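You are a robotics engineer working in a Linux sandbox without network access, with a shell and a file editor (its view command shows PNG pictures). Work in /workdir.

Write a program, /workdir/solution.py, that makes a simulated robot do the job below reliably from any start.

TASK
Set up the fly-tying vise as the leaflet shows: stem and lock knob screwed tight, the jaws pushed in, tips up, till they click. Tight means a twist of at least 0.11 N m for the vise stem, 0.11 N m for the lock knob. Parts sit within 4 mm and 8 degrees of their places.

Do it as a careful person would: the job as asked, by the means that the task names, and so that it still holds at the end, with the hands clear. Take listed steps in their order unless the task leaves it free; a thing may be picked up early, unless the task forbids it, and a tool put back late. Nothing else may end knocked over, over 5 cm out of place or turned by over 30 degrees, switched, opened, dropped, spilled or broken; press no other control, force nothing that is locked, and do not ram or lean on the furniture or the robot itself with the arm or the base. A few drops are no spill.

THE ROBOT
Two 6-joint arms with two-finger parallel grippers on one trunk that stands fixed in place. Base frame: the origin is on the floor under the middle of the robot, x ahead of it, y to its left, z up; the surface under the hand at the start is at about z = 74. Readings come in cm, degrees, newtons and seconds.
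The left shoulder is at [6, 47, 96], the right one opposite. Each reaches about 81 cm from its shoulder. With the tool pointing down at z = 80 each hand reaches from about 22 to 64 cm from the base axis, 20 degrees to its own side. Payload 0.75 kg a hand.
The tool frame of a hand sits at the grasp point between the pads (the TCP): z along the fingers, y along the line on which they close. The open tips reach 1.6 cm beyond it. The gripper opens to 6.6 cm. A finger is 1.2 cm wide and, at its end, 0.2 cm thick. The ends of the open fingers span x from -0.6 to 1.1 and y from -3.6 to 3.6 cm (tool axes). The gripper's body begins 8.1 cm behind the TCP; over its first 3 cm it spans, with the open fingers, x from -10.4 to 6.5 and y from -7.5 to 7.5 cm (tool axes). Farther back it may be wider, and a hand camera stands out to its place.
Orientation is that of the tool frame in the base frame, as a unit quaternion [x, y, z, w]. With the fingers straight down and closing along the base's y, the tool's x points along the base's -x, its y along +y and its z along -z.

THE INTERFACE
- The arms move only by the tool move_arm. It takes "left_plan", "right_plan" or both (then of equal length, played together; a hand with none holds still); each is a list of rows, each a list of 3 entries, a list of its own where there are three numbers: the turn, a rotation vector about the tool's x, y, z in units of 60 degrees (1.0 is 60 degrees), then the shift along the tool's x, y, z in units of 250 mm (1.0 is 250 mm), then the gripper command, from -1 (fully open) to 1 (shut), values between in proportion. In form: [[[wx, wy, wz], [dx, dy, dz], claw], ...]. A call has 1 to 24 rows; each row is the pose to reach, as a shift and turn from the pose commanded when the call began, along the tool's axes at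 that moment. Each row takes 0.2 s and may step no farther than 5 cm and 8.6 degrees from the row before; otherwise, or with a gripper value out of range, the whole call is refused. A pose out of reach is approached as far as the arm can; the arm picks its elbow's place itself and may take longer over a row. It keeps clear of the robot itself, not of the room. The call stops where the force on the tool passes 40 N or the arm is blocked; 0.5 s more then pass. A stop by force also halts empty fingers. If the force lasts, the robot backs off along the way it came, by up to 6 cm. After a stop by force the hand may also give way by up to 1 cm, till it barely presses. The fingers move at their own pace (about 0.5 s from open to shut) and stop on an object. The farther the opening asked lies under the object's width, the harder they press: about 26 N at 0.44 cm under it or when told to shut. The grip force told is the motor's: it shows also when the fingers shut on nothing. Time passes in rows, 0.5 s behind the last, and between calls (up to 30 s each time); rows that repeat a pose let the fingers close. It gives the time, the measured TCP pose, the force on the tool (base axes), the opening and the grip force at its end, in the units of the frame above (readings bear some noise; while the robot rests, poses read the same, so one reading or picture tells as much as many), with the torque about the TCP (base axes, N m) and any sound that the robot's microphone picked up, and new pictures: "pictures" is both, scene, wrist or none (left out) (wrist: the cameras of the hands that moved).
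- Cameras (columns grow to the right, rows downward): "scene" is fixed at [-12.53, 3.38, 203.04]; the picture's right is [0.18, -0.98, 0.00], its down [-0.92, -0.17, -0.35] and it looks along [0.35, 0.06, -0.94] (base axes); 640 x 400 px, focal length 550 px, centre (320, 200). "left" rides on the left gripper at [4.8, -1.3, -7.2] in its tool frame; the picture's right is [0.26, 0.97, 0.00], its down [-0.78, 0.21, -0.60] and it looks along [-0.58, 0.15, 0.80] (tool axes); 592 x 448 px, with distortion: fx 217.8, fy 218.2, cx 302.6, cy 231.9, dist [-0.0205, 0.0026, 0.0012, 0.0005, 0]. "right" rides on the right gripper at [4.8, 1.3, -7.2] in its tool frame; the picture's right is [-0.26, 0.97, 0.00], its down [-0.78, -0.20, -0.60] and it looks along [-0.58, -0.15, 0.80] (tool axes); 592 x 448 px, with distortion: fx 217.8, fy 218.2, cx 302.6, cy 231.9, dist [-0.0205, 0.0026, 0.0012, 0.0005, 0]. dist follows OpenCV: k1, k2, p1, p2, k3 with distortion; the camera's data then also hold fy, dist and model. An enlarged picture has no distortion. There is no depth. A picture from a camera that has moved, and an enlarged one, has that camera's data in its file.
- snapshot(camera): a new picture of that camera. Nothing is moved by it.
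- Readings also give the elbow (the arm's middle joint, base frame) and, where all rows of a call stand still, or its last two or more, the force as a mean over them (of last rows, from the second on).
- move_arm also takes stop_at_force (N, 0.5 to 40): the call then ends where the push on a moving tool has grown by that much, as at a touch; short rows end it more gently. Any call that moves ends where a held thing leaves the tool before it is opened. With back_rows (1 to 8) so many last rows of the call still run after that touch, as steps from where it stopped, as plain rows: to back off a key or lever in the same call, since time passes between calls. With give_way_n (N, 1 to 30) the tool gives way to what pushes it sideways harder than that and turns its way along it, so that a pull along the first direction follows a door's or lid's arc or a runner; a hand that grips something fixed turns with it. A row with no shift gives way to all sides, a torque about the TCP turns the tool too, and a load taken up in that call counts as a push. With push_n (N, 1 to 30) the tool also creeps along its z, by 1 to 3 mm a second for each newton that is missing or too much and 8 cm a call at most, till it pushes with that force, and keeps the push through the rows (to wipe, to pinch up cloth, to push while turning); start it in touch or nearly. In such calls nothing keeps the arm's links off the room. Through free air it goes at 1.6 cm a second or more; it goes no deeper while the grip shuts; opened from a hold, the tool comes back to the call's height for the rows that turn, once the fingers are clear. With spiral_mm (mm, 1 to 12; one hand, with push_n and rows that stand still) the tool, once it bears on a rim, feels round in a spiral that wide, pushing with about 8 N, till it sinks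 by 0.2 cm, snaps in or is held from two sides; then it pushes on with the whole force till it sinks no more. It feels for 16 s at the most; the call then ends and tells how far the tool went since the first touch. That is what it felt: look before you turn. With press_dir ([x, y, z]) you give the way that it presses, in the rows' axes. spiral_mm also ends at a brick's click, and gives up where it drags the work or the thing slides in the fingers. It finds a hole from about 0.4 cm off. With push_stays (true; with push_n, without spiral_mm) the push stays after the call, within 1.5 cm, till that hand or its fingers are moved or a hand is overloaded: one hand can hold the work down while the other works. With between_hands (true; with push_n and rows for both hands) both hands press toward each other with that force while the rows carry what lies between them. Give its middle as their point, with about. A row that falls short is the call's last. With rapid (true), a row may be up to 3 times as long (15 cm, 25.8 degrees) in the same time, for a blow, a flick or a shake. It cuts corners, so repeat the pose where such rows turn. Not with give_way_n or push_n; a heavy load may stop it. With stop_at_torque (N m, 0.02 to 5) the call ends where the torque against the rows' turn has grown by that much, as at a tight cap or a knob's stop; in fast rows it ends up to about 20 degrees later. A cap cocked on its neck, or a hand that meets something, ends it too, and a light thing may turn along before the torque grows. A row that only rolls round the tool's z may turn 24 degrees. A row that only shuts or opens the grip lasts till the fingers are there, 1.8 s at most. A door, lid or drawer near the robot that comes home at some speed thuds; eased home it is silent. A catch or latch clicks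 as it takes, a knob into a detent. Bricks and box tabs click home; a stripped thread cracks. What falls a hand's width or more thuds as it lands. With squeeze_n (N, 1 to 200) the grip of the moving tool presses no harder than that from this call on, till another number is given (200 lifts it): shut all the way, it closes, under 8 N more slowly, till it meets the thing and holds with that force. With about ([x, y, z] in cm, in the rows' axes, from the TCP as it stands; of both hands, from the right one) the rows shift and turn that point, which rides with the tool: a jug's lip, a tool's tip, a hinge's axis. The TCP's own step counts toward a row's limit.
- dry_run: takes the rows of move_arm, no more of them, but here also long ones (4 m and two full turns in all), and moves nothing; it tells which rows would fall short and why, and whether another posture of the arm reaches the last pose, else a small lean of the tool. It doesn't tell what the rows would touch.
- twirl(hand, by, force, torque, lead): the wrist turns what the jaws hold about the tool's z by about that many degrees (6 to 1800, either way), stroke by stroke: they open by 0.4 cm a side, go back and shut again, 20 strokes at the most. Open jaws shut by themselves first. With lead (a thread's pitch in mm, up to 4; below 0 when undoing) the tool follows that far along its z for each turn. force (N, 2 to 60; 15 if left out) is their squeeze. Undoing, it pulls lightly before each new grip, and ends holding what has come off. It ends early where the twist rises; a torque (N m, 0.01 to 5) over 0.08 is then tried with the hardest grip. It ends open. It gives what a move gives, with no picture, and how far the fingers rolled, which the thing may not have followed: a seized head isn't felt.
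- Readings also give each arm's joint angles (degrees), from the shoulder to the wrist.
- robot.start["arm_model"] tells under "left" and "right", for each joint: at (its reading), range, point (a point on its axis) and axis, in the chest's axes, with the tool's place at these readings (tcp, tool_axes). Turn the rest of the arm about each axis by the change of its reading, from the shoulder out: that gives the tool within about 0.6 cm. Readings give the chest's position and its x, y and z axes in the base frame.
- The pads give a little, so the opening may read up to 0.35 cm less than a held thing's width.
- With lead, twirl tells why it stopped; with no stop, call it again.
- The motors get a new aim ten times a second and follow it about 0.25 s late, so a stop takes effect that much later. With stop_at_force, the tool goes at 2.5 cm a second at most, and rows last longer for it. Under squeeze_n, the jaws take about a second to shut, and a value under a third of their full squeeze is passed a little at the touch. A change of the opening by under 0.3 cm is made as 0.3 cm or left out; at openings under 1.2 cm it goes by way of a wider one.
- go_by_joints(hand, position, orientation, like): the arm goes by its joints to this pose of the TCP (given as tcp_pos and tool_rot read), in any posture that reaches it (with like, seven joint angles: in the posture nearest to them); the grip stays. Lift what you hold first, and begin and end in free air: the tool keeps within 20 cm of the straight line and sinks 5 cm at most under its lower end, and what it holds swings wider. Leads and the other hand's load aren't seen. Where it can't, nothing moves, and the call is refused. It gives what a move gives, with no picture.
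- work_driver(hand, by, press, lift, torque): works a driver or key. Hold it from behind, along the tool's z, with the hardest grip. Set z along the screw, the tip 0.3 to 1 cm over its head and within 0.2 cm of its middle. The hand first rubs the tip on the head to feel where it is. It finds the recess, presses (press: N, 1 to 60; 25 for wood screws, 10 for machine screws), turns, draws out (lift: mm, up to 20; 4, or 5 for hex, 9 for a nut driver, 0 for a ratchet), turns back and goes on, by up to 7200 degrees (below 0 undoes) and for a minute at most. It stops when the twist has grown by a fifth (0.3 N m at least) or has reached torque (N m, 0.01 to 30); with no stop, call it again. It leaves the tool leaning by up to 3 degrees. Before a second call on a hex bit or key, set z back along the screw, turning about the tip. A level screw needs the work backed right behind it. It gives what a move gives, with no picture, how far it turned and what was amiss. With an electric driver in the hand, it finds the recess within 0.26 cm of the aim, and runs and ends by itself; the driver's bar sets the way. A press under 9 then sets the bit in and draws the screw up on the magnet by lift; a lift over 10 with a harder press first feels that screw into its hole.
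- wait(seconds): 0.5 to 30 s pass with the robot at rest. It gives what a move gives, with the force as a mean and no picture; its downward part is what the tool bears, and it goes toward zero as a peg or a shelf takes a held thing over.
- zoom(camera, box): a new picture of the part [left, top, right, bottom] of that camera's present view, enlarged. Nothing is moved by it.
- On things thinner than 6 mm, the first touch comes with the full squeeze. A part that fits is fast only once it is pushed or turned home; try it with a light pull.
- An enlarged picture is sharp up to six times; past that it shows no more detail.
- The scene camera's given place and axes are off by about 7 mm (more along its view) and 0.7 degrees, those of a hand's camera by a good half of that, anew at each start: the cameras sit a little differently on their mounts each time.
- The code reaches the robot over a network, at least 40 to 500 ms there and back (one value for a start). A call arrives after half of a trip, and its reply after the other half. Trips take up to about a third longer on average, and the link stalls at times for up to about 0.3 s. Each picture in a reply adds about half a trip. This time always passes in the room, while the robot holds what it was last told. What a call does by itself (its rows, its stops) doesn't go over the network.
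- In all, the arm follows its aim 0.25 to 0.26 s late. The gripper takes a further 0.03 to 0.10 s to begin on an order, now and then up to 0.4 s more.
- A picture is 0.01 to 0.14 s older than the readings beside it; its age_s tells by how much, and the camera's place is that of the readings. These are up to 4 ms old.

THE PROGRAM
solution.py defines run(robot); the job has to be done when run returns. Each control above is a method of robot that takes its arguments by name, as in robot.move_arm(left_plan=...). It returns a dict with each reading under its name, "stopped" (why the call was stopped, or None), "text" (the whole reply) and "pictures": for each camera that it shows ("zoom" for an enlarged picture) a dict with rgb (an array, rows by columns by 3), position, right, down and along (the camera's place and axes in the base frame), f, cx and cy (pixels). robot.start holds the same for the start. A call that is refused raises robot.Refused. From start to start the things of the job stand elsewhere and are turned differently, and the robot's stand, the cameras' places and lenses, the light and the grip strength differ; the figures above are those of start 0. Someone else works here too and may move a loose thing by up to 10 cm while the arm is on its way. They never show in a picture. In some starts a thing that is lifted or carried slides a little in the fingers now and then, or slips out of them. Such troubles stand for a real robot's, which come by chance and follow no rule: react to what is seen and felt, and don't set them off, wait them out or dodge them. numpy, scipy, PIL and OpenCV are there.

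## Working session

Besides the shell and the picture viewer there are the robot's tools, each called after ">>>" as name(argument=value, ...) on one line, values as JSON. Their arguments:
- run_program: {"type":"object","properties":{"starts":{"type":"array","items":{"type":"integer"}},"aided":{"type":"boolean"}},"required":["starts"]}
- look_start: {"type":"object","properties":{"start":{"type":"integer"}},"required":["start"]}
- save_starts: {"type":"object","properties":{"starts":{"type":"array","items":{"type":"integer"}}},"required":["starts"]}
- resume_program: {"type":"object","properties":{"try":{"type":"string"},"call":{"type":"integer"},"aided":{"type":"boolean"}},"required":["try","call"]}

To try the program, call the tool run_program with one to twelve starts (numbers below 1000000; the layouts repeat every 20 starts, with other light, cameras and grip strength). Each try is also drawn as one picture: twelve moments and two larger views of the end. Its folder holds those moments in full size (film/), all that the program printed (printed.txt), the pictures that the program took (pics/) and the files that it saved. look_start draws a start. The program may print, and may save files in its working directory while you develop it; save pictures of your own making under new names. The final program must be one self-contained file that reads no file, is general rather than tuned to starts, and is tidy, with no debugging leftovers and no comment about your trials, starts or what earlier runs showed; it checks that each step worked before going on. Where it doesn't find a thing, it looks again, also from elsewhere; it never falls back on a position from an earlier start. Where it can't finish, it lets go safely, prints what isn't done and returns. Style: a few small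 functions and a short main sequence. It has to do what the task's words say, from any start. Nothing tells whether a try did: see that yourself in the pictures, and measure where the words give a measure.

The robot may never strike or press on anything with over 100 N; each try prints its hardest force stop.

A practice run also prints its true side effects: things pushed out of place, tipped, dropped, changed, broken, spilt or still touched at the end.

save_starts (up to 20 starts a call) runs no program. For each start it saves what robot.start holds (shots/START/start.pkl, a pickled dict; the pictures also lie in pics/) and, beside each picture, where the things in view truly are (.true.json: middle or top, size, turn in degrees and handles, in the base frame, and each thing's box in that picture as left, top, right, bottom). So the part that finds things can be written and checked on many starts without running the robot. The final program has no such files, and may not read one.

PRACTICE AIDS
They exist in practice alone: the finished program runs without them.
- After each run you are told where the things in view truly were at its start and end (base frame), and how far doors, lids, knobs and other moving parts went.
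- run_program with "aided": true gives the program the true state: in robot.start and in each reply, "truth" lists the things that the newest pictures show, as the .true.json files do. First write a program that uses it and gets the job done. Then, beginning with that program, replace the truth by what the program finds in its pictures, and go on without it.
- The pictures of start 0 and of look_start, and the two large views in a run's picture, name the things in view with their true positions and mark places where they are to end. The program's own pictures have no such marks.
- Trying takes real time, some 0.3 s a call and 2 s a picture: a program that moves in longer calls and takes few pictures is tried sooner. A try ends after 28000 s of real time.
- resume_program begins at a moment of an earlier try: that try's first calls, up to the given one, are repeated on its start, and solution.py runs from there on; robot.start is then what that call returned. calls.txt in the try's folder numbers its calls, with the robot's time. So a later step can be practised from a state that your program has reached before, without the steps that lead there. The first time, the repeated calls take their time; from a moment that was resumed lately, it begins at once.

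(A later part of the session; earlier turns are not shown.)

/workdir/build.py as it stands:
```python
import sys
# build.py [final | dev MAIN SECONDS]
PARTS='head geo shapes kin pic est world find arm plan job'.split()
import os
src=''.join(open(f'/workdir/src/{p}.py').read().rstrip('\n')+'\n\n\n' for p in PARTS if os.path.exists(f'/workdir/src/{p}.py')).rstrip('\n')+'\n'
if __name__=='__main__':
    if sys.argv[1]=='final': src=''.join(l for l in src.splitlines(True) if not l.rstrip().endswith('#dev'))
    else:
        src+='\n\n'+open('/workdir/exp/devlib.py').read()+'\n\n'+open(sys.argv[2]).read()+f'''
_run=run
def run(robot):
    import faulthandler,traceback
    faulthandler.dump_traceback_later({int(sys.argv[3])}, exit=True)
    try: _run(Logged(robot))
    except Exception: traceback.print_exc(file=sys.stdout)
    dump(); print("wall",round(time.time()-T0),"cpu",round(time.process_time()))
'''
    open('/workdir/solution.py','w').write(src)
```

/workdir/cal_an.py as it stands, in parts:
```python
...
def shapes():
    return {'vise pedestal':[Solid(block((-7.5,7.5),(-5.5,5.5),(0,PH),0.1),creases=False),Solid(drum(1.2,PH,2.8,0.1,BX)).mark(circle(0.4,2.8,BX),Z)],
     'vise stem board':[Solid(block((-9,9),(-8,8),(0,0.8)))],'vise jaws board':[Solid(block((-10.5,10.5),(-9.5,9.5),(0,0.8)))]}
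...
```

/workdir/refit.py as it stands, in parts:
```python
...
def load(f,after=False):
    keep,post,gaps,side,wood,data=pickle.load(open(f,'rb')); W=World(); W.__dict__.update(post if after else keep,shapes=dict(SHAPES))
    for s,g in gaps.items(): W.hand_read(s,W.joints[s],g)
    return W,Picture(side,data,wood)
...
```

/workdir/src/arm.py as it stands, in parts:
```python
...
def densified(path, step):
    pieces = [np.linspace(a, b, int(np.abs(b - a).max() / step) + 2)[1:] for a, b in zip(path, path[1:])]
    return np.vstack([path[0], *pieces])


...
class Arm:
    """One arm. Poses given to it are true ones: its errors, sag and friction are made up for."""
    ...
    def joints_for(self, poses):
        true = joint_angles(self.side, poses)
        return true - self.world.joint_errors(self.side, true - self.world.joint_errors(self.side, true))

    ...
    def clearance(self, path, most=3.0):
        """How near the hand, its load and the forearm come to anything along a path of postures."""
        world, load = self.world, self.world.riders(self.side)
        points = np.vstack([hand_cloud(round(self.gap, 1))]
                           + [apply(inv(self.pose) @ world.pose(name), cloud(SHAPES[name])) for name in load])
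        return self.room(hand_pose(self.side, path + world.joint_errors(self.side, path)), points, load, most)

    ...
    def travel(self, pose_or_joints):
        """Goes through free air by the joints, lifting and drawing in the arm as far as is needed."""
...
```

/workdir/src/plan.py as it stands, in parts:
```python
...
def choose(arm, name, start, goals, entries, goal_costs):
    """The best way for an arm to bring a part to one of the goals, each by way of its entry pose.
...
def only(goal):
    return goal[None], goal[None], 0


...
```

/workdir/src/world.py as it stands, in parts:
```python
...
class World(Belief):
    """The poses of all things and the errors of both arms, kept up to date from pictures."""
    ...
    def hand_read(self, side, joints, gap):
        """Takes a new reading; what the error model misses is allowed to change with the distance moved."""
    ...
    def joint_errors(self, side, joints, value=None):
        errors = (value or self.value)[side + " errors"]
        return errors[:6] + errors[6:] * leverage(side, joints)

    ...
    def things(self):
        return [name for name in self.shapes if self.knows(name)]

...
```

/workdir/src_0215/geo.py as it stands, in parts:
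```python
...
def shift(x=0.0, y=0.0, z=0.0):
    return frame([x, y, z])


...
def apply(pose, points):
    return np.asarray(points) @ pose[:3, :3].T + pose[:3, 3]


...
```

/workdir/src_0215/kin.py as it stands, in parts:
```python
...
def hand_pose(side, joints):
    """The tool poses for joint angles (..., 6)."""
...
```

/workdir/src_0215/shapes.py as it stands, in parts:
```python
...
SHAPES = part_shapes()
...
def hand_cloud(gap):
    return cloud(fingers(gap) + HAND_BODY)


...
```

View /workdir/s1.jpg

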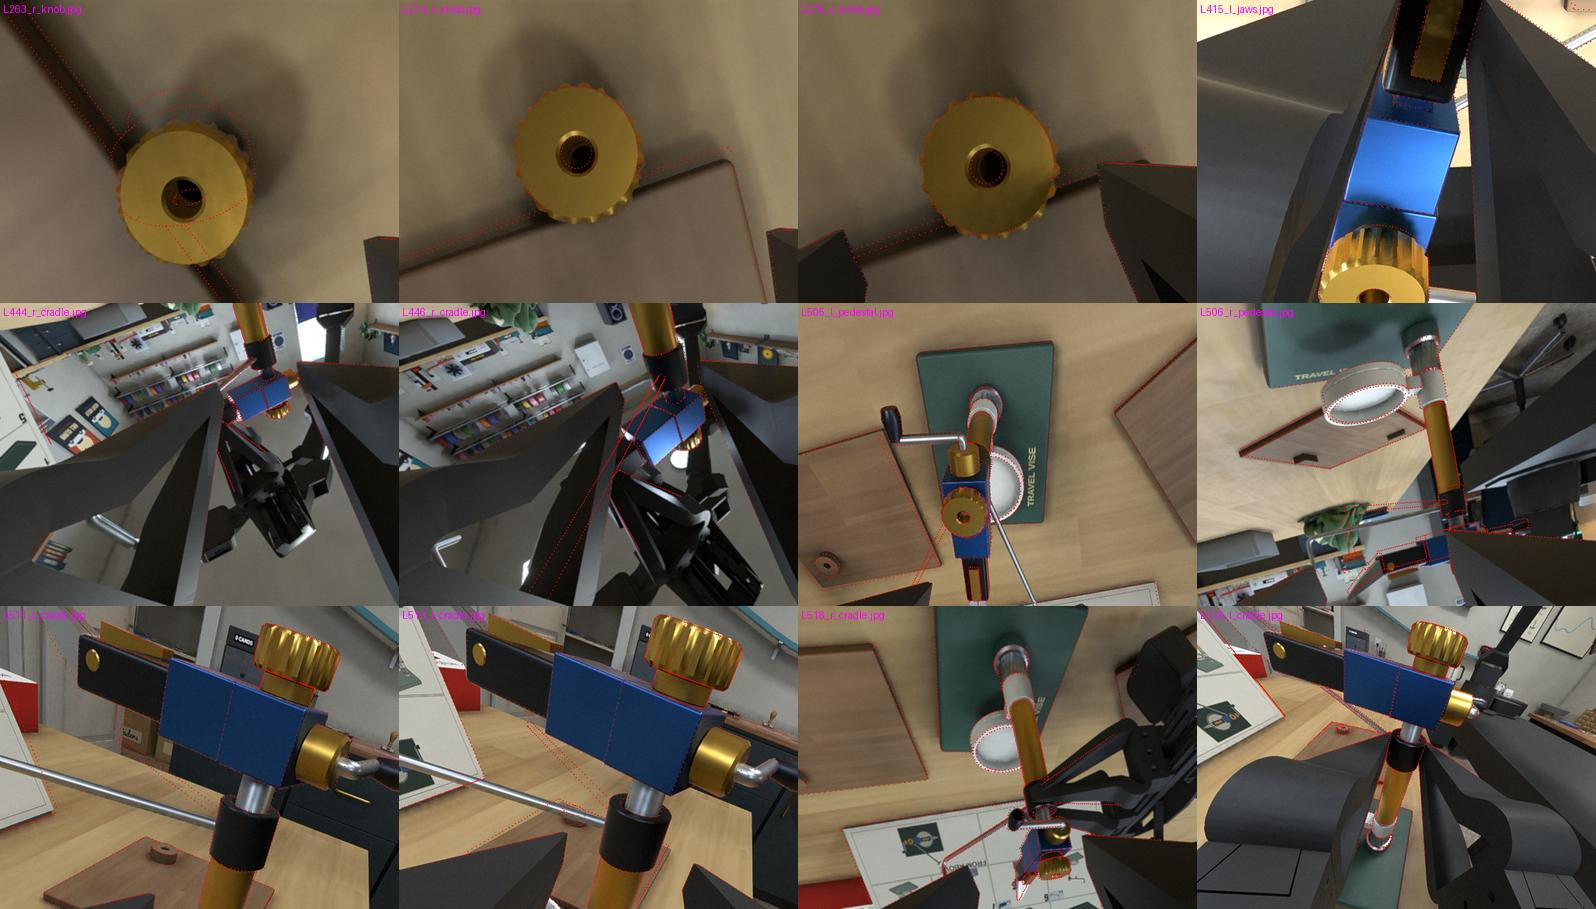

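```bash
cd /workdir; cat dev1.py; cat src/kin.py src/shapes.py; sed -n 1,200p src/est.py; cat src/pic.py
```

```text
import build,json,glob,pickle,time,sys,os
exec(build.src)
from PIL import Image
np.set_printoptions(precision=2, suppress=True, linewidth=190)
NAMES={'vise pedestal':'pedestal','vise stem board':'stem board','vise jaws board':'jaws board','leaflet':'leaflet','clippings dish':'dish','spacer sleeve':'sleeve','bobbin cradle':'cradle','rotary head':'head','vise stem':'stem','lock knob':'knob','vise jaws':'jaws'}
def truth0(s):
    T={}
    for c in ('scene','left','right'):
        for t in json.load(open(f'/workdir/shots/{s%20}/pics/000_{c}.true.json'))['things']: T[NAMES.get(t['name'])]=t
    return T
def init_pose(n,t):
    c=shift(*t['centre']); y=turn(Z,t['yaw'])
    if n=='pedestal': return c@y@turn(Z,180)@shift(-4,0,-1.4)
    if n=='dish': return c@y@turn(Z,180)@shift(-3.75,0,-1)
    if n=='sleeve': return c@y@turn(Y,t['tilt'])@shift(z=-3.25)
    if n=='cradle': return c@y@turn(Y,-t['tilt'])@turn(Z,180)@shift(-6,0,-2.4)
    if n=='head': return c@y@turn(Z,16)@shift(0.35,1.35,-1.1)
    if n=='stem': return c@y@shift(z=-8.8)
    if n=='knob': return c@y@turn(X,t['tilt'])@shift(z=-0.75)
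    if n=='jaws': return c@y@turn(Z,9)@shift(-4.6,0,-0.6)
    if n=='leaflet': return c@y@turn(Z,90)@shift(-9.65,0,-13.3)
    return shift(*t['centre'][:2],74)@y
def middle(name,pose):
    p=np.vstack([s.points for s in SHAPES[name]]); return apply(pose,(p.min(0)+p.max(0))/2)
def draw(W,pic,k=2):
    im=cv2.resize(pic.rgb,None,fx=k,fy=k,interpolation=cv2.INTER_CUBIC)
    for n in W.things():
        if any(s.paint for s in W.shapes[n]):
            for u in W.outline(pic,n).pixels: cv2.circle(im,tuple(int(x) for x in np.round((u+0.5)*k-0.5)),1,(255,0,0),-1)
    return im
def labels(W,pic,step=3):
    """paint of the nearest solid for a grid of pixels"""
    u=np.stack(np.meshgrid(np.arange(0,592,step),np.arange(0,448,step)),-1); sh=u.shape[:2]; R=pic.rays(u.reshape(-1,2)); best=np.full(len(R),1e9); lab=np.full(len(R),'',object)
    for n,(pose,solids) in W.scenery(pic.side).items():
        b=inv(pose); e=b[:3,3]; r=R@b[:3,:3].T
        for s in solids:
            sl=r@s.planes[:,:3].T+1e-12; m=-(s.planes[:,:3]@e+s.planes[:,3])/sl
            a=np.where(sl<0,m,0).max(1); z=np.where(sl>0,m,1e8).min(1); hit=(a<z)&(a<best)&(a>0); best[hit]=a[hit]; lab[hit]=f'{n if n not in HANDED else "hand"}:{s.paint}'
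    return u,lab.reshape(sh)
# ---------------------------------------------------------------- the arms' kinematics

UPPER_ARM, FOREARM, HAND, ELBOW_SET = 30.594, 30.0, 20.0, 11.31
HANDED = {"left": -1, "right": 1}
LOWEST, HIGHEST = np.array([-80, -95, 22, -172, 12, -172]), np.array([110, 66, 168, 172, 120, 172])


def spin(axis, degrees):
    """Turn matrices about the y (1) or z (2) axis for any array of angles."""
    cos, sin = np.cos(np.radians(degrees)), np.sin(np.radians(degrees))
    a, b = (axis + 1) % 3, (axis + 2) % 3
    matrix = np.zeros(np.shape(cos) + (3, 3))
    matrix[..., axis, axis], matrix[..., a, a], matrix[..., b, b] = 1, cos, cos
    matrix[..., a, b], matrix[..., b, a] = -sin, sin
    return matrix


def shoulder(side):
    return np.array([6.0, -47.0 * HANDED[side], 96.0])


def hand_pose(side, joints):
    """The tool poses for joint angles (..., 6)."""
    q, sign = np.moveaxis(joints, -1, 0), HANDED[side]
    waist = spin(2, sign * q[0])
    upper, fore = waist @ spin(1, q[1] + ELBOW_SET), waist @ spin(1, q[1] + q[2])
    pose = np.zeros(np.shape(q[0]) + (4, 4))
    pose[..., :3, :3], pose[..., 3, 3] = fore @ spin(2, sign * q[3]) @ spin(1, q[4]) @ spin(2, sign * q[5]), 1
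    pose[..., :3, 3] = shoulder(side) + UPPER_ARM * upper[..., 2] + FOREARM * fore[..., 2] + HAND * pose[..., :3, 2]
    return pose


def joint_angles(side, poses):
    """The joint angles for tool poses (..., 4, 4), with the elbow up and the wrist always bent the same way."""
    sign, out = HANDED[side], np.moveaxis(poses[..., :3, 3] - HAND * poses[..., :3, 2] - shoulder(side), -1, 0)
    span, pitch = norm(out, axis=0), np.degrees(np.arctan2(np.hypot(out[0], out[1]), out[2]))
    at_shoulder, at_wrist = [np.degrees(np.arccos(np.clip((a * a + span ** 2 - b * b) / (2 * a * span), -1, 1)))
                             for a, b in ((UPPER_ARM, FOREARM), (FOREARM, UPPER_ARM))]
    rest = np.swapaxes(spin(2, heading(out)) @ spin(1, pitch + at_wrist), -1, -2) @ poses[..., :3, :3]
    return np.stack([sign * heading(out), pitch - at_shoulder - ELBOW_SET, at_shoulder + at_wrist + ELBOW_SET,
                     sign * heading([rest[..., 0, 2], rest[..., 1, 2]]),
                     np.degrees(np.arccos(np.clip(rest[..., 2, 2], -1, 1))),
                     sign * heading([-rest[..., 2, 0], rest[..., 2, 1]])], axis=-1)


def neighbours(side, joints):
    """The tool pose, and the six poses with one joint turned by a tenth of a degree."""
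    return hand_pose(side, joints[..., None, :] + np.vstack([np.zeros(6), np.eye(6) * 0.1]))


def leverage(side, joints):
    """How far the hand's weight sinks for a turn of each joint, in half metres a radian."""
    poses = neighbours(side, joints)
    heights = poses[..., 2, 3] - 11 * poses[..., 2, 2]
    return (heights[..., :1] - heights[..., 1:]) / np.radians(0.1) / 50


def sharpened(side, joints, pose):
    """Rounded joint readings, made finer by the tool pose read with them."""
    here, *others = neighbours(side, joints)
    weights = np.repeat([6, 30], 3)
    slopes = np.array([offset(here, other) * weights for other in others]) / 0.1
    return joints + np.linalg.solve(slopes @ slopes.T + np.eye(6), slopes @ (offset(here, pose) * weights))


def strain(joints):
    """How awkward postures are: it grows near the joints' limits and a straight wrist, and is endless beyond them."""
    room = np.minimum(joints - LOWEST, HIGHEST - joints)
    return np.where((room > 0).all(-1), np.exp(-np.abs(room) / 12).sum(-1), np.inf)


# ---------------------------------------------------------------- the things and the hands

TABLE_HEIGHT, BOARD, PLATE = 74.0, 0.8, 1.65
UPRIGHT, UPSIDE_DOWN, LYING, ON_SIDE = np.eye(4), turn(X, 180), turn(Y, 90), [turn(X, 90), turn(X, -90)]


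def tube(radius, bore, height, paint):
    return Solid(drum(radius, 0, height, 0.05), paint, False).mark(circle(bore, height), Z).mark(circle(bore, 0), -Z)


def part_shapes():
    """Parts that go on the stem have its axis as their z and point along x. The first solid is the one looked for."""
    level = shift(z=1.1) @ LYING
    return {
        "table": [Solid(block((18, 110), (-70, 90), (-5, 0))), Solid(block((-20, 19), (-70, 70), (0, 10)))],
        "pedestal": [Solid(block((-3.5, 11.5), (-5.5, 5.5), (0.04, PLATE), 0.32), "green", False),
                     Solid(drum(1.4, 1.45, 2.8, 0.15), "steel").mark(circle(0.53, 2.8), Z)],
        "stem board": [Solid(block((-9, 9), (-8, 8), (0, 0.73)), "brown"),
                       Solid(drum(1.37, 0.73, 2) + [5, 4, 0], "brown")],
        "jaws board": [Solid(block((-10.5, 10.5), (-9.5, 9.5), (0, 0.73)), "brown")],
        "leaflet": [Solid(mirrored([(0, 21, 0.6), (0.4, 21, 0), (14.9, 21, 26.5), (15.3, 21, 26.3)]), "white", False)],
        "stem": [Solid(drum(0.6, 2.8, 14.6), "steel"), Solid(drum(1.08, 1, 2.8, 0.08), "steel", False).mark(circle(1, 2.8), Z),
                 Solid(np.vstack([circle(0.27, 0), drum(0.38, 0.25, 1)]), "steel", False), Solid(drum(0.28, 16.6, 17.6, 0.07), "steel", False),
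                 Solid(np.vstack([square(0.4, 14.6), square(0.4, 16.5), square(0.3, 16.6)]), "steel")],
        "dish": [Solid(drum(3.2, 0, 1.36, x=5.4), "white").mark(circle(2.9, 1.36, 5.4), Z),
                 tube(1.1, 0.63, 2, "white"), Solid(block((1, 2.2), (-0.6, 0.6), (0, 0.9)), "white")],
        "sleeve": [tube(0.9, 0.72, 6.5, "brass")],
        "cradle": [tube(1.09, 0.72, 2, "black"), Solid(rod((1.1, 0, 1.1), (12.6, 0, 1.1), 0.17), "steel", False),
                   *[Solid(rod((13, 0, 3.7), end, 0.18), "steel", False)
                     for end in ((13, 0, 1.5), (13, 1, 4.65), (13, -1, 4.65))]],
        "head": [Solid(block((1.17, 3.58), (-1.08, 1.08), (0.02, 2.18)), "blue").mark(apply(level, square(0.43, 3.58)), X),
                 Solid(block((-1.17, 1.17), (-1.17, 1.17), (0, 2.2)), "blue")
                 .mark(square(0.44, 2.2), Z).mark(square(0.44, 0), -Z),
                 Solid(apply(level, drum(0.8, -2.4, -1, 0.08)), "brass", False),
                 Solid(rod((-2.95, -0.2, 1.1), (-2.95, -3.4, 1.1), 0.22), "steel", False),
                 Solid(rod((-3.1, -3.4, 1.1), (-4.3, -3.4, 1.1), 0.42), "black", False)],
        "knob": [Solid(drum(1.19, 0.52, 1.5, 0.08), "brass", False).mark(circle(0.29, 1.5), Z),
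                 Solid(drum(0.79, 0, 0.52), "brass").mark(circle(0.29, 0), -Z)],
        "jaws": [Solid(block((2, 5.82), (-0.76, 0.76), (-0.77, 0.77), 0.08), "black", False),
                 Solid(apply(LYING, np.vstack([square(0.29, 0), square(0.4, 0.14), square(0.4, 2)])), "steel"),
                 Solid(mirrored([(2.75, 0.3, 0.77), (5.3, 0.3, 0.77), (2.75, 0.3, 1.15), (5.3, 0.3, 1.3)]), "brass"),
                 Solid(mirrored([(5.82, 0.6, -0.6), (5.82, 0.6, 0.72), (7.3, 0.45, 0.3), (9.2, 0.13, 1.73),
                                 (9.2, 0.13, 2.02)]), "steel", False)]}


SHAPES = part_shapes()
CORNERS = {name: np.vstack([solid.points for solid in solids]) for name, solids in SHAPES.items()}
HAND_BODY = [Solid(block((-2.7, 3.3), (-7.6, 7.6), (-11.5, -8))), Solid(block((-3, 3), (-3.5, 3.5), (-24, -11.5))),
             Solid(mirrored([(-10.6, 2.4, -9.8), (-10, 2.4, -14.6), (-6, 2.4, -8.7), (-2.7, 2.4, -11), (-2.7, 2.4, -14)])),
             Solid(mirrored([(3.3, 2.3, -7.4), (3.3, 2.3, -9), (5.6, 2.3, -9.2), (6.7, 2.3, -7.9), (5.6, 2.3, -6.9)]))]


@functools.lru_cache(200)
def fingers(gap):
    tip = [(x, y, 1.6) for x in (-0.2, 0.8) for y in (0.03, 0.2)]
    root = [(-2.25, 0.58, -4.5), (-2.25, 2.6, -4.5), (2.15, 0.58, -4.5), (2.15, 2.6, -4.5)]
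    pieces = (np.array(tip + root), "black"), (block((-2.7, 3.1), (0.55, 3.3), (-8.2, -4), 0.5), None)
    return [Solid((points + [0, gap / 2, 0]) * [1, s, 1], paint, False) for points, paint in pieces for s in (1, -1)]


@functools.lru_cache(200)
def hand_cloud(gap):
    return cloud(fingers(gap) + HAND_BODY)


HAND_CORNERS = np.unique(np.vstack([solid.points for solid in fingers(3) + HAND_BODY]) * [1, 0, 1], axis=0)
# ---------------------------------------------------------------- fitting outlines to pictures

def hidden(points, blockers):
    covered = np.zeros(len(points), bool)
    for pose, solids in blockers:
        back = inv(pose)
        local = apply(back, points)
        for solid in solids:
            covered |= solid.hides(back[:3, 3], local)
    return covered


class Outline:
    """Points on the visible edges of a thing (camera frame), with their outward normals and the paint inside."""

    def __init__(self, picture, seen_as, solids, blockers, count):
        solids = [solid for solid in solids if solid.paint]
        edges, sharp = np.concatenate([s.edges for s in solids]), np.concatenate([s.sharp for s in solids])
        owner = np.repeat(np.arange(len(solids)), [len(s.edges) for s in solids])
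        facing = (edges[:, 2:] * (inv(seen_as)[:3, 3] - edges[:, :1])).sum(2) > 0
        ends, rim = apply(seen_as, edges[:, :2]), facing[:, 0] != facing[:, 1]
        runs = np.diff(picture.pixels(ends), axis=1)[:, 0]
        lengths = norm(runs, axis=1) * (rim | facing[:, 0] & sharp) * (ends[..., 2] > 1).all(1) + 1e-9
        marks = np.arange(1, lengths.sum(), np.clip(lengths.sum() / count, 2.5, 8))
        edge = np.searchsorted(np.cumsum(lengths), marks)
        back = (np.cumsum(lengths)[edge] - marks) / lengths[edge]
        self.points = ends[edge, 1] + back[:, None] * (ends[edge, 0] - ends[edge, 1])
        self.picture, self.origin, self.pixels = picture, seen_as[:3, 3], picture.pixels(self.points)
        normals = runs[edge, ::-1] * [-1, 1] / lengths[edge, None]
        middles = picture.pixels(apply(seen_as, [s.centre for s in solids]))[owner[edge]]
        self.normals = normals * np.sign(((self.pixels - middles) * normals).sum(1) + 1e-9)[:, None]
        self.paints = np.array([PAINTS.index(s.paint) for s in solids])[owner[edge]] * rim[edge]
        self.groups, self.scales = 2 * owner[edge] + rim[edge], picture.f / self.points[:, 2]
        self.keep(~hidden(self.points, [(seen_as, solids)]))
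        whole = len(self.points)
        self.keep(picture.inside(self.pixels))
        self.keep(~hidden(self.points, blockers))
        self.shown = len(self.points) / max(whole, 1)

    def keep(self, which):
        for name in "points", "pixels", "normals", "paints", "groups", "scales":
            setattr(self, name, getattr(self, name)[which])
        return self

    def thinned(self, count):
        return copy.copy(self).keep(slice(None, None, len(self.points) // count + 1))

    def slopes(self):
        """How the pixels move with a twist of the thing in the camera frame."""
        by_shift = np.zeros((len(self.points), 2, 3))
        by_shift[:, :, :2], by_shift[:, :, 2] = np.eye(2), -self.points[:, :2] / self.points[:, 2:]
        by_shift *= self.scales[:, None, None]
        return np.concatenate([by_shift, np.cross((self.points - self.origin)[:, None], by_shift)], axis=2)

    def misfit(self, pixels, slack):
        return self.picture.misfit(pixels, self.normals, self.paints, np.hypot(slack, 0.03 * self.scales)).mean(-1)


def search(outline, slope, rng):
    """The step, in standard deviations, that lays an outline best on the picture."""
    slopes = outline.slopes() @ slope
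    across = np.einsum("ni,nij->nj", outline.normals, slopes)
    swing, ways = [a[:6] for a in np.linalg.svd(across / np.sqrt(len(across)), full_matrices=False)[1:]]
    best, slack = np.zeros((1, 6)), max(swing[0], 1.6)
    for count in (3000, 1500, 1000, 800, 800, 800):
        spread = np.minimum(slack / (swing + 1e-9), 1) * (1.3 if len(best) == 1 else 0.8)
        tries = np.vstack([best, best[rng.integers(len(best), size=count)] + rng.normal(size=(count, 6)) * spread])
        slack = max(slack * 0.45, 1.2)
        cost = outline.misfit(outline.pixels + np.moveaxis(slopes @ ways.T @ tries.T, 2, 0), slack)
        best = tries[np.argsort(cost + 0.005 * (tries ** 2).sum(1))[:count // 40]]
        if slack == 1.2 and count < 1500:
            break
    return best[0] @ ways


def refine(outline, slope, so_far, reach):
    """Fits an outline to the edges near it. Gives a further step and the covariance then left."""
    noise, size = np.hypot(0.45, 0.015 * outline.scales), len(so_far)
    ways = np.c_[outline.normals, np.full(len(noise), 1.5)] * 0.7 * noise[:, None]
    flaws = [ways * (outline.groups == group)[:, None] for group in set(outline.groups)]
    rows = np.hstack([np.einsum("ni,nij->nj", outline.normals, outline.slopes()) @ slope, *flaws])
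    places, weights = outline.picture.crossings(outline.pixels, outline.normals, reach)
    worth, step = min(1, 50 / len(rows)), np.zeros(rows.shape[1])
    so_far = np.r_[so_far, step[size:]]
    for blur in np.linspace(reach / 3, 0, 6).tolist() + [0, 0]:
        match = weights * np.exp(-0.5 * ((places - (rows @ step)[:, None]) / (1.3 * noise[:, None] + blur)) ** 2)
        trust = match.sum(1) / (match.sum(1) + 0.15)
        weighted = rows.T * (worth * trust / noise ** 2)
        information = weighted @ rows + np.eye(len(step))
        step = np.linalg.solve(information, weighted @ ((match * places).sum(1) / (match.sum(1) + 1e-12)) - so_far)
    return step[:size], inv(information)[:size, :size]
# ---------------------------------------------------------------- pictures

PAINTS = ["steel", "wood", "brass", "blue", "green", "black", "white", "brown"]


def colours(rgb):
    """Brightness, redness and yellowness of each pixel, on a log scale."""
    red, green, blue = np.moveaxis(np.log(cv2.GaussianBlur(rgb, (0, 0), 0.9).astype(np.float32) + 8), 2, 0)
    return np.dstack([(red + green + blue) / 3, red - green, green - blue])


def wood_colour(rgb):
    """The table top's colour in a wide view: it is the large bright and yellowish part."""
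    pixels = colours(rgb).reshape(-1, 3)
    ranked = pixels[np.argsort(pixels @ [1, 0, 3])]
    rough = np.median(ranked[int(0.8 * len(ranked)):], axis=0)
    return np.median(pixels[(np.abs(pixels - rough) < [0.35, 0.035, 0.05]).all(1)], axis=0)


def paint_map(rgb, wood):
    bright, red, yellow = np.moveaxis(colours(rgb) - wood, 2, 0)
    tests = [yellow > 0.22, (yellow < -0.5) & (red < -0.3), (red < -0.29) & (yellow > red + 0.05),
             bright < np.where(yellow < -0.3, -0.6, -0.9), (yellow < -0.14) & (red < -0.07),
             (cv2.GaussianBlur(red - yellow / 2, (0, 0), 2) > 0.04) & (bright < -0.08)]
    return np.select(tests, range(2, 8), 1)


def sample(image, pixels):
    pixels = pixels.astype(np.float32)
    layers = [cv2.remap(np.ascontiguousarray(image[..., k:k + 3]), pixels, None, cv2.INTER_LINEAR,
                        borderMode=cv2.BORDER_REPLICATE) for k in range(0, image.shape[2], 3)]
    return np.concatenate(layers, axis=-1)


class Picture:
    """An undistorted picture of a hand's camera, with its paints and edges made ready for matching."""

    def __init__(self, side, data, wood):
        self.side, self.rgb, self.paints = side, data["rgb"], paint_map(data["rgb"], wood)
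        self.f, self.centre = data["f"], np.array([data["cx"], data["cy"]]) - 0.5
        self.size, self.eye, self.hands = np.array(self.rgb.shape[1::-1]), side + " camera", {}
        tone = cv2.GaussianBlur(np.log(self.rgb.astype(np.float32) + 30), (0, 0), 0.9)
        self.slopes = np.dstack([cv2.Scharr(tone, -1, dx, 1 - dx, scale=1 / 32) for dx in (1, 0)])
        self.distances = self.edge_distances()

    def edge_distances(self):
        """For each of twelve directions, the distance of every pixel from an edge that faces that way."""
        gx, gy = np.split(self.slopes, 2, axis=2)
        xx, yy, xy = (gx * gx).mean(2), (gy * gy).mean(2), (gx * gy).mean(2)
        facing, strength = np.arctan2(2 * xy, xx - yy) / 2, np.sqrt(np.hypot(xx - yy, 2 * xy)) * 4000
        ridges = cv2.Canny(*[(strength * f(facing)).astype(np.int16) for f in (np.cos, np.sin)], 50, 90, L2gradient=True)
        apart = [np.abs(wrap(np.degrees(facing) - 15 * k, 180)) for k in range(12)]
        return np.array([cv2.distanceTransform(np.uint8((ridges == 0) | (a > 19)), cv2.DIST_L2, 3) for a in apart])

    def pixels(self, seen):
        return self.centre + self.f * seen[..., :2] / np.maximum(seen[..., 2:], 0.1)

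    def ray(self, pixel):
        return np.r_[(pixel - self.centre) / self.f, 1]

    def inside(self, pixels, margin=3):
        return ((pixels > margin) & (pixels < self.size - 1 - margin)).all(-1)

    def cells(self, pixels):
        return tuple(np.clip(pixels[..., k] + 0.5, 0, self.size[k] - 1).astype(int) for k in (1, 0))

    def misfit(self, pixels, normals, paints, slack):
        """How badly outline points fit: by the distance to an edge and by the paint on either side of them."""
        way = np.round(np.degrees(np.arctan2(normals[:, 1], normals[:, 0])) / 15).astype(int) % 12
        cost = np.minimum(self.distances[(way, *self.cells(pixels))] / (slack + 1.3), 1)
        inner, outer = [self.paints[self.cells(pixels + (k * (slack + 1) * normals.T).T)] == paints for k in (-1, 1)]
        cost += (0.35 - 0.7 * inner + 0.35 * outer) * (paints > 0)
        return np.where(self.inside(pixels, 0), cost, 0.7)

    def crossings(self, pixels, normals, reach):
        """Offsets and weights of the edges that a short line across each outline point meets."""
        steps, tangents = np.arange(-reach - 1, reach + 2), normals[:, ::-1] * [-1, 1]
        lines = pixels[:, None] + steps[:, None] * normals[:, None]
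        slopes = sum(sample(self.slopes, lines + k * tangents[:, None]) for k in (-1.5, 0, 1.5)) / 3
        across, along = [norm(slopes[..., :3] * d[:, :1, None] + slopes[..., 3:] * d[:, 1:, None], axis=2)
                         for d in (normals, tangents)]
        before, here, after = across[:, :-2], across[:, 1:-1], across[:, 2:]
        clear = np.maximum(here - 2 * along[:, 1:-1], 0) * (here > before) * (here >= after)
        places = steps[1:-1] + np.clip((after - before) / (2 * (2 * here - before - after) + 1e-9), -1, 1)
        return places, clear ** 2 / (clear ** 2 + 0.025 ** 2) * (0.4 + 0.6 * here / (here.max(1, keepdims=True) + 1e-9))
```

```bash
cd /workdir; cat t_jaws.py | head -30; cat fake.py | head -40; cat > t_b.py <<'E'
from dev1 import *
def log(*a): print(*a)
def truth(*a): return ''
d='runs/034_start4/'
CALLS,w,aa=pickle.load(open(d+'ck_jaws_in.pkl','rb'))
keep,w2,gaps,side,wood,pic=pickle.load(open(d+'L415.pkl','rb'))
W=World(); W.__dict__.update(w2,shapes=dict(SHAPES)); arms=[Arm.__new__(Arm) for _ in aa]
for a,dd,o in zip(arms,aa,arms[::-1]):
    a.__dict__.update(dd,robot=None,world=W,other=o); a.joints=W.joints[a.side]; W.hand_read(a.side,a.joints,a.gap)
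R=arms[1]
cost,grasp,_=choose(R,'cradle',W.pose('cradle'),*only(W.pose('cradle')))
print(cost,grasp, R.joints, R.joints_for(W.pose('cradle')@grasp@shift(z=-7)))
R.gap=3.8
def follow(path,*a,**k):
    print(path); P=densified(path,2.5)
    for q in P:
        pose=hand_pose('right',q+W.joint_errors('right',q))
        pts=apply(pose,hand_cloud(3.8))
        print(q,pose[:3,3],{n:round(float(clearance(pts,[(W.pose(n),W.shapes[n])],5)),1) for n in W.things() if n!='right' and clearance(pts,[(W.pose(n),W.shapes[n])],5)<4})
    R.joints=path[-1]
R.follow=follow
R.travel(W.pose('cradle')@grasp@shift(z=-7))
rec=pickle.load(open(d+'rec.pkl','rb'))
k=[i for i,r in enumerate(rec) if r[0]=='right' and np.abs(r[2]-W.joints['right']).max()<0.3]
print(k)
for r in rec[k[-1]:k[-1]+8]: print(r)
E
export OMP_NUM_THREADS=1 OPENBLAS_NUM_THREADS=1; timeout 200 python3 t_b.py
```

```text
exec(open('/workdir/t_plan.py').read().split("if __name__")[0])
def at(arm,pose,gap):
    arm.joints=joint_angles(arm.side,pose); arm.gap=gap; arm.world.hand_read(arm.side,arm.joints,gap)
def soft(arm,ax):
    l=arm.lean(ax); return offset(hand_pose(arm.side,arm.joints),hand_pose(arm.side,arm.joints+l))[:3]
for s in map(int,sys.argv[1:]):
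    W,A=setup(s); P=W.pose('pedestal'); out=[]
    j0=W.pose('jaws')
    for n,(pl,way,run) in PLACES.items():
        if n=='stem': W.put(n,P@shift(z=1.8),doubt(.1,1),'pedestal')
        elif n=='knob': W.put(n,P@shift(z=18.55),doubt(.1,1),'pedestal')
        elif n!='jaws': W.put(n,seat(W,n),doubt(.1,1),'pedestal')
    ax=-P[:3,0]
    for pusher,holder,start in (('left','right',j0),('right','left',None)):
        for a in A.values(): at(a,hand_pose(a.side,PARKED),6.6)
        p,h=A[pusher],A[holder]; goal=seat(W,'jaws')
        W.put('jaws',j0 if start is not None else goal,doubt(.1,1))
        c,g,_=choose(p,'jaws',W.pose('jaws'),*(goals_for(W,'jaws') if start is not None else only(goal)))
        if g is None: out.append(pusher[0]+' -'); continue
        at(p,goal@g,1.52); W.put('jaws',goal,doubt(.1,1),pusher); k=soft(p,ax)
        res=fmt(pusher,c,g)+' max %.0f N;'%(7.5/norm(k))
        for n in 'sleeve','cradle','head','pedestal':
            c2,g2,_=choose(h,n,W.pose(n),*only(W.pose(n)))
            if g2 is not None:
                at(h,W.pose(n)@g2,2); res+=' %s %s %.0fN'%(n[:2],fmt(holder,c2,g2),7.5/norm(soft(h,-ax))); at(h,hand_pose(h.side,PARKED),6.6)
            else: res+=' %s -'%n[:2]
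        out.append(res)
    print(s,'rL %.0f rR %.0f'%tuple(norm((P[:3,3]-shoulder(h))[:2]) for h in HANDED),'aL %.0f aR %.0f'%tuple(wrap(heading(P[:3,0])-heading(P[:3,3]-shoulder(h))) for h in HANDED),' || '.join(out),flush=True)
# a kinematic stand-in for the robot, to catch plain errors before a real run
import pickle,sys,importlib.util,numpy as np,os
from scipy.spatial.transform import Rotation
spec=importlib.util.spec_from_file_location('sol','/workdir/solution.py'); S=importlib.util.module_from_spec(spec); sys.modules['sol']=S; spec.loader.exec_module(S)
class Fake:
    class Refused(Exception): pass
    def __init__(s,n):
        s.start=pickle.load(open(f'/workdir/shots/{n}/start.pkl','rb')); s.t=0
        s.H={h:S.read_pose(s.start,h) for h in S.HANDED}; s.gap={h:6.6 for h in S.HANDED}
        s.M={h:np.linalg.inv(s.H[h])@S.camera_pose(s.start['pictures'][h]) for h in S.HANDED}
    def reply(s):
        r=dict(stopped=None,text='',time_s=s.t)
        for h,H in s.H.items():
            r.update({h+'_tcp_pos':H[:3,3],h+'_tool_rot':Rotation.from_matrix(H[:3,:3]).as_quat(),h+'_joint angles':np.insert(S.joint_angles(h,H),2,0),h+'_finger_gap':s.gap[h],h+'_contact_force':np.zeros(3)})
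        return r
    def move_arm(s,**k):
        for h in s.H:
            rows=k.get(h+'_plan')
            if not rows: continue
            assert len(rows)<=24; prev=np.eye(4)
            for w,d,c in rows:
                T=S.frame(np.array(d)*25,Rotation.from_rotvec(np.array(w)*60,degrees=True).as_matrix()); o=S.offset(prev,T); prev=T
                assert np.linalg.norm(o[:3])<5 and np.degrees(np.linalg.norm(o[3:]))<8.6,o
            s.H[h]=s.H[h]@T; s.gap[h]=3.3*(1-c); s.t+=.2*len(rows)+.7
        return s.reply()
    def zoom(s,camera,box):
        C=s.H[camera]@s.M[camera]; k=592/(box[2]-box[0])
        return dict(pictures=dict(zoom=dict(rgb=np.zeros((448,592,3),np.uint8),f=217*k,cx=(302-box[0])*k,cy=(232-box[1])*k,position=C[:3,3],right=C[:3,0],down=C[:3,1],along=C[:3,2])))
if __name__=='__main__':
    os.makedirs('/tmp/fake',exist_ok=True); os.chdir('/tmp/fake'); open('log.txt','w'); S.run(Fake(int(sys.argv[1]))); print(open('log.txt').read())
1.6323728041856356 [[-0.   -0.26 -0.97  0.48]
 [ 0.   -0.97  0.26 -0.13]
 [-1.    0.    0.    1.2 ]
 [ 0.    0.    0.    1.  ]] [  27.49   16.6   117.07   92.18   55.87 -128.93] [  34.79   50.2    91.5   104.25   81.33 -143.21]
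[[  27.49   16.6   117.07   92.18   55.87 -128.93]
 [  27.49   16.6   117.07   92.18   55.87 -128.93]
 [  34.79   50.2    91.5   104.25   81.33 -143.21]
 [  34.79   50.2    91.5   104.25   81.33 -143.21]]
[  27.49   16.6   117.07   92.18   55.87 -128.93] [ 39.28 -12.14  95.5 ] {}
[  27.49   16.6   117.07   92.18   55.87 -128.93] [ 39.28 -12.14  95.5 ] {}
[  28.01   19.    115.24   93.05   57.69 -129.95] [ 39.4  -11.23  95.12] {'cradle': 3.6}
[  28.53   21.4   113.41   93.91   59.51 -130.97] [ 39.49 -10.34  94.73] {'cradle': 2.9}
[  29.05   23.8   111.59   94.77   61.33 -131.99] [39.56 -9.48 94.3 ] {'cradle': 2.3}
[  29.57   26.2   109.76   95.63   63.14 -133.01] [39.61 -8.65 93.85] {'cradle': 1.6}
[  30.1    28.6   107.93   96.49   64.96 -134.03] [39.63 -7.84 93.38] {'cradle': 1.0}
[  30.62   31.    106.11   97.36   66.78 -135.05] [39.63 -7.07 92.88] {'cradle': 0.5}
[  31.14   33.4   104.28   98.22   68.6  -136.07] [39.61 -6.32 92.35] {'cradle': -0.0}
[  31.66   35.8   102.46   99.08   70.42 -137.09] [39.56 -5.61 91.81] {'cradle': 0.2}
[  32.18   38.2   100.63   99.94   72.24 -138.11] [39.48 -4.93 91.23] {'cradle': -0.1}
[  32.7    40.6    98.8   100.81   74.05 -139.13] [39.39 -4.29 90.64] {'cradle': 0.0}
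[  33.22   43.     96.98  101.67   75.87 -140.15] [39.26 -3.69 90.02] {'cradle': -0.1}
[  33.75   45.4    95.15  102.53   77.69 -141.17] [39.11 -3.13 89.38] {'cradle': -0.1}
[  34.27   47.8    93.32  103.39   79.51 -142.19] [38.93 -2.6  88.71] {'cradle': -0.1, 'head': 3.6}
[  34.79   50.2    91.5   104.25   81.33 -143.21] [38.73 -2.12 88.03] {'cradle': 0.0, 'head': 3.2, 'jaws': 3.3, 'left': 4.0}
[  34.79   50.2    91.5   104.25   81.33 -143.21] [38.73 -2.12 88.03] {'cradle': 0.0, 'head': 3.2, 'jaws': 3.3, 'left': 4.0}
[290]
('right', array([  27.56,   15.91,  116.62,   92.79,   55.9 , -129.63]), array([  27.45,   16.4 ,  116.88,   92.18,   55.84, -128.9 ]), [1.2, -0.4, 1.1], [-0.03, 0.03, 0.0])
('left', array([  51.78,   42.55,   46.95,   -7.65,   81.06, -143.54]), array([  51.44,   45.75,   45.88,   -7.58,   81.81, -144.2 ]), [3.1, -4.5, -2.0], [0.05, 0.01, -0.01])
('left', array([  52.7 ,   38.42,   55.02,   -5.99,   76.73, -142.34]), array([  51.81,   39.65,   55.93,   -6.56,   76.55, -142.07]), [3.7, -0.6, -0.3], [0.03, 0.05, -0.06])
('left', array([  53.45,   35.82,   58.77,   -7.39,   75.32, -141.2 ]), array([  52.66,   37.55,   59.67,   -7.81,   74.48, -141.01]), [6.4, -3.6, -5.7], [-0.08, -0.25, -0.06])
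('right', array([  27.66,   16.  ,  116.76,   92.4 ,   55.79, -129.12]), array([  27.57,   16.65,  117.09,   92.48,   55.55, -129.19]), [0.0, -0.1, 0.0], [0.04, 0.02, 0.04])
('right', array([  35.09,   49.67,   90.64,  104.47,   81.48, -143.43]), array([  33.09,   48.33,   90.7 ,  105.76,   82.18, -143.9 ]), [-2.2, -8.9, 19.2], [-1.15, -0.44, -0.32])
('right', array([  35.09,   49.67,   91.6 ,  104.03,   81.18, -142.99]), array([  33.09,   48.61,   90.4 ,  105.96,   82.52, -144.09]), [3.4, -10.2, 31.1], [-1.02, -0.92, -0.15])
('left', array([  53.45,   35.82,   58.77,   -7.39,   75.32, -141.2 ]), array([  52.53,   37.45,   59.75,   -7.69,   75.17, -140.17]), [-0.9, 0.4, -0.7], [-0.11, -0.01, 0.11])
```

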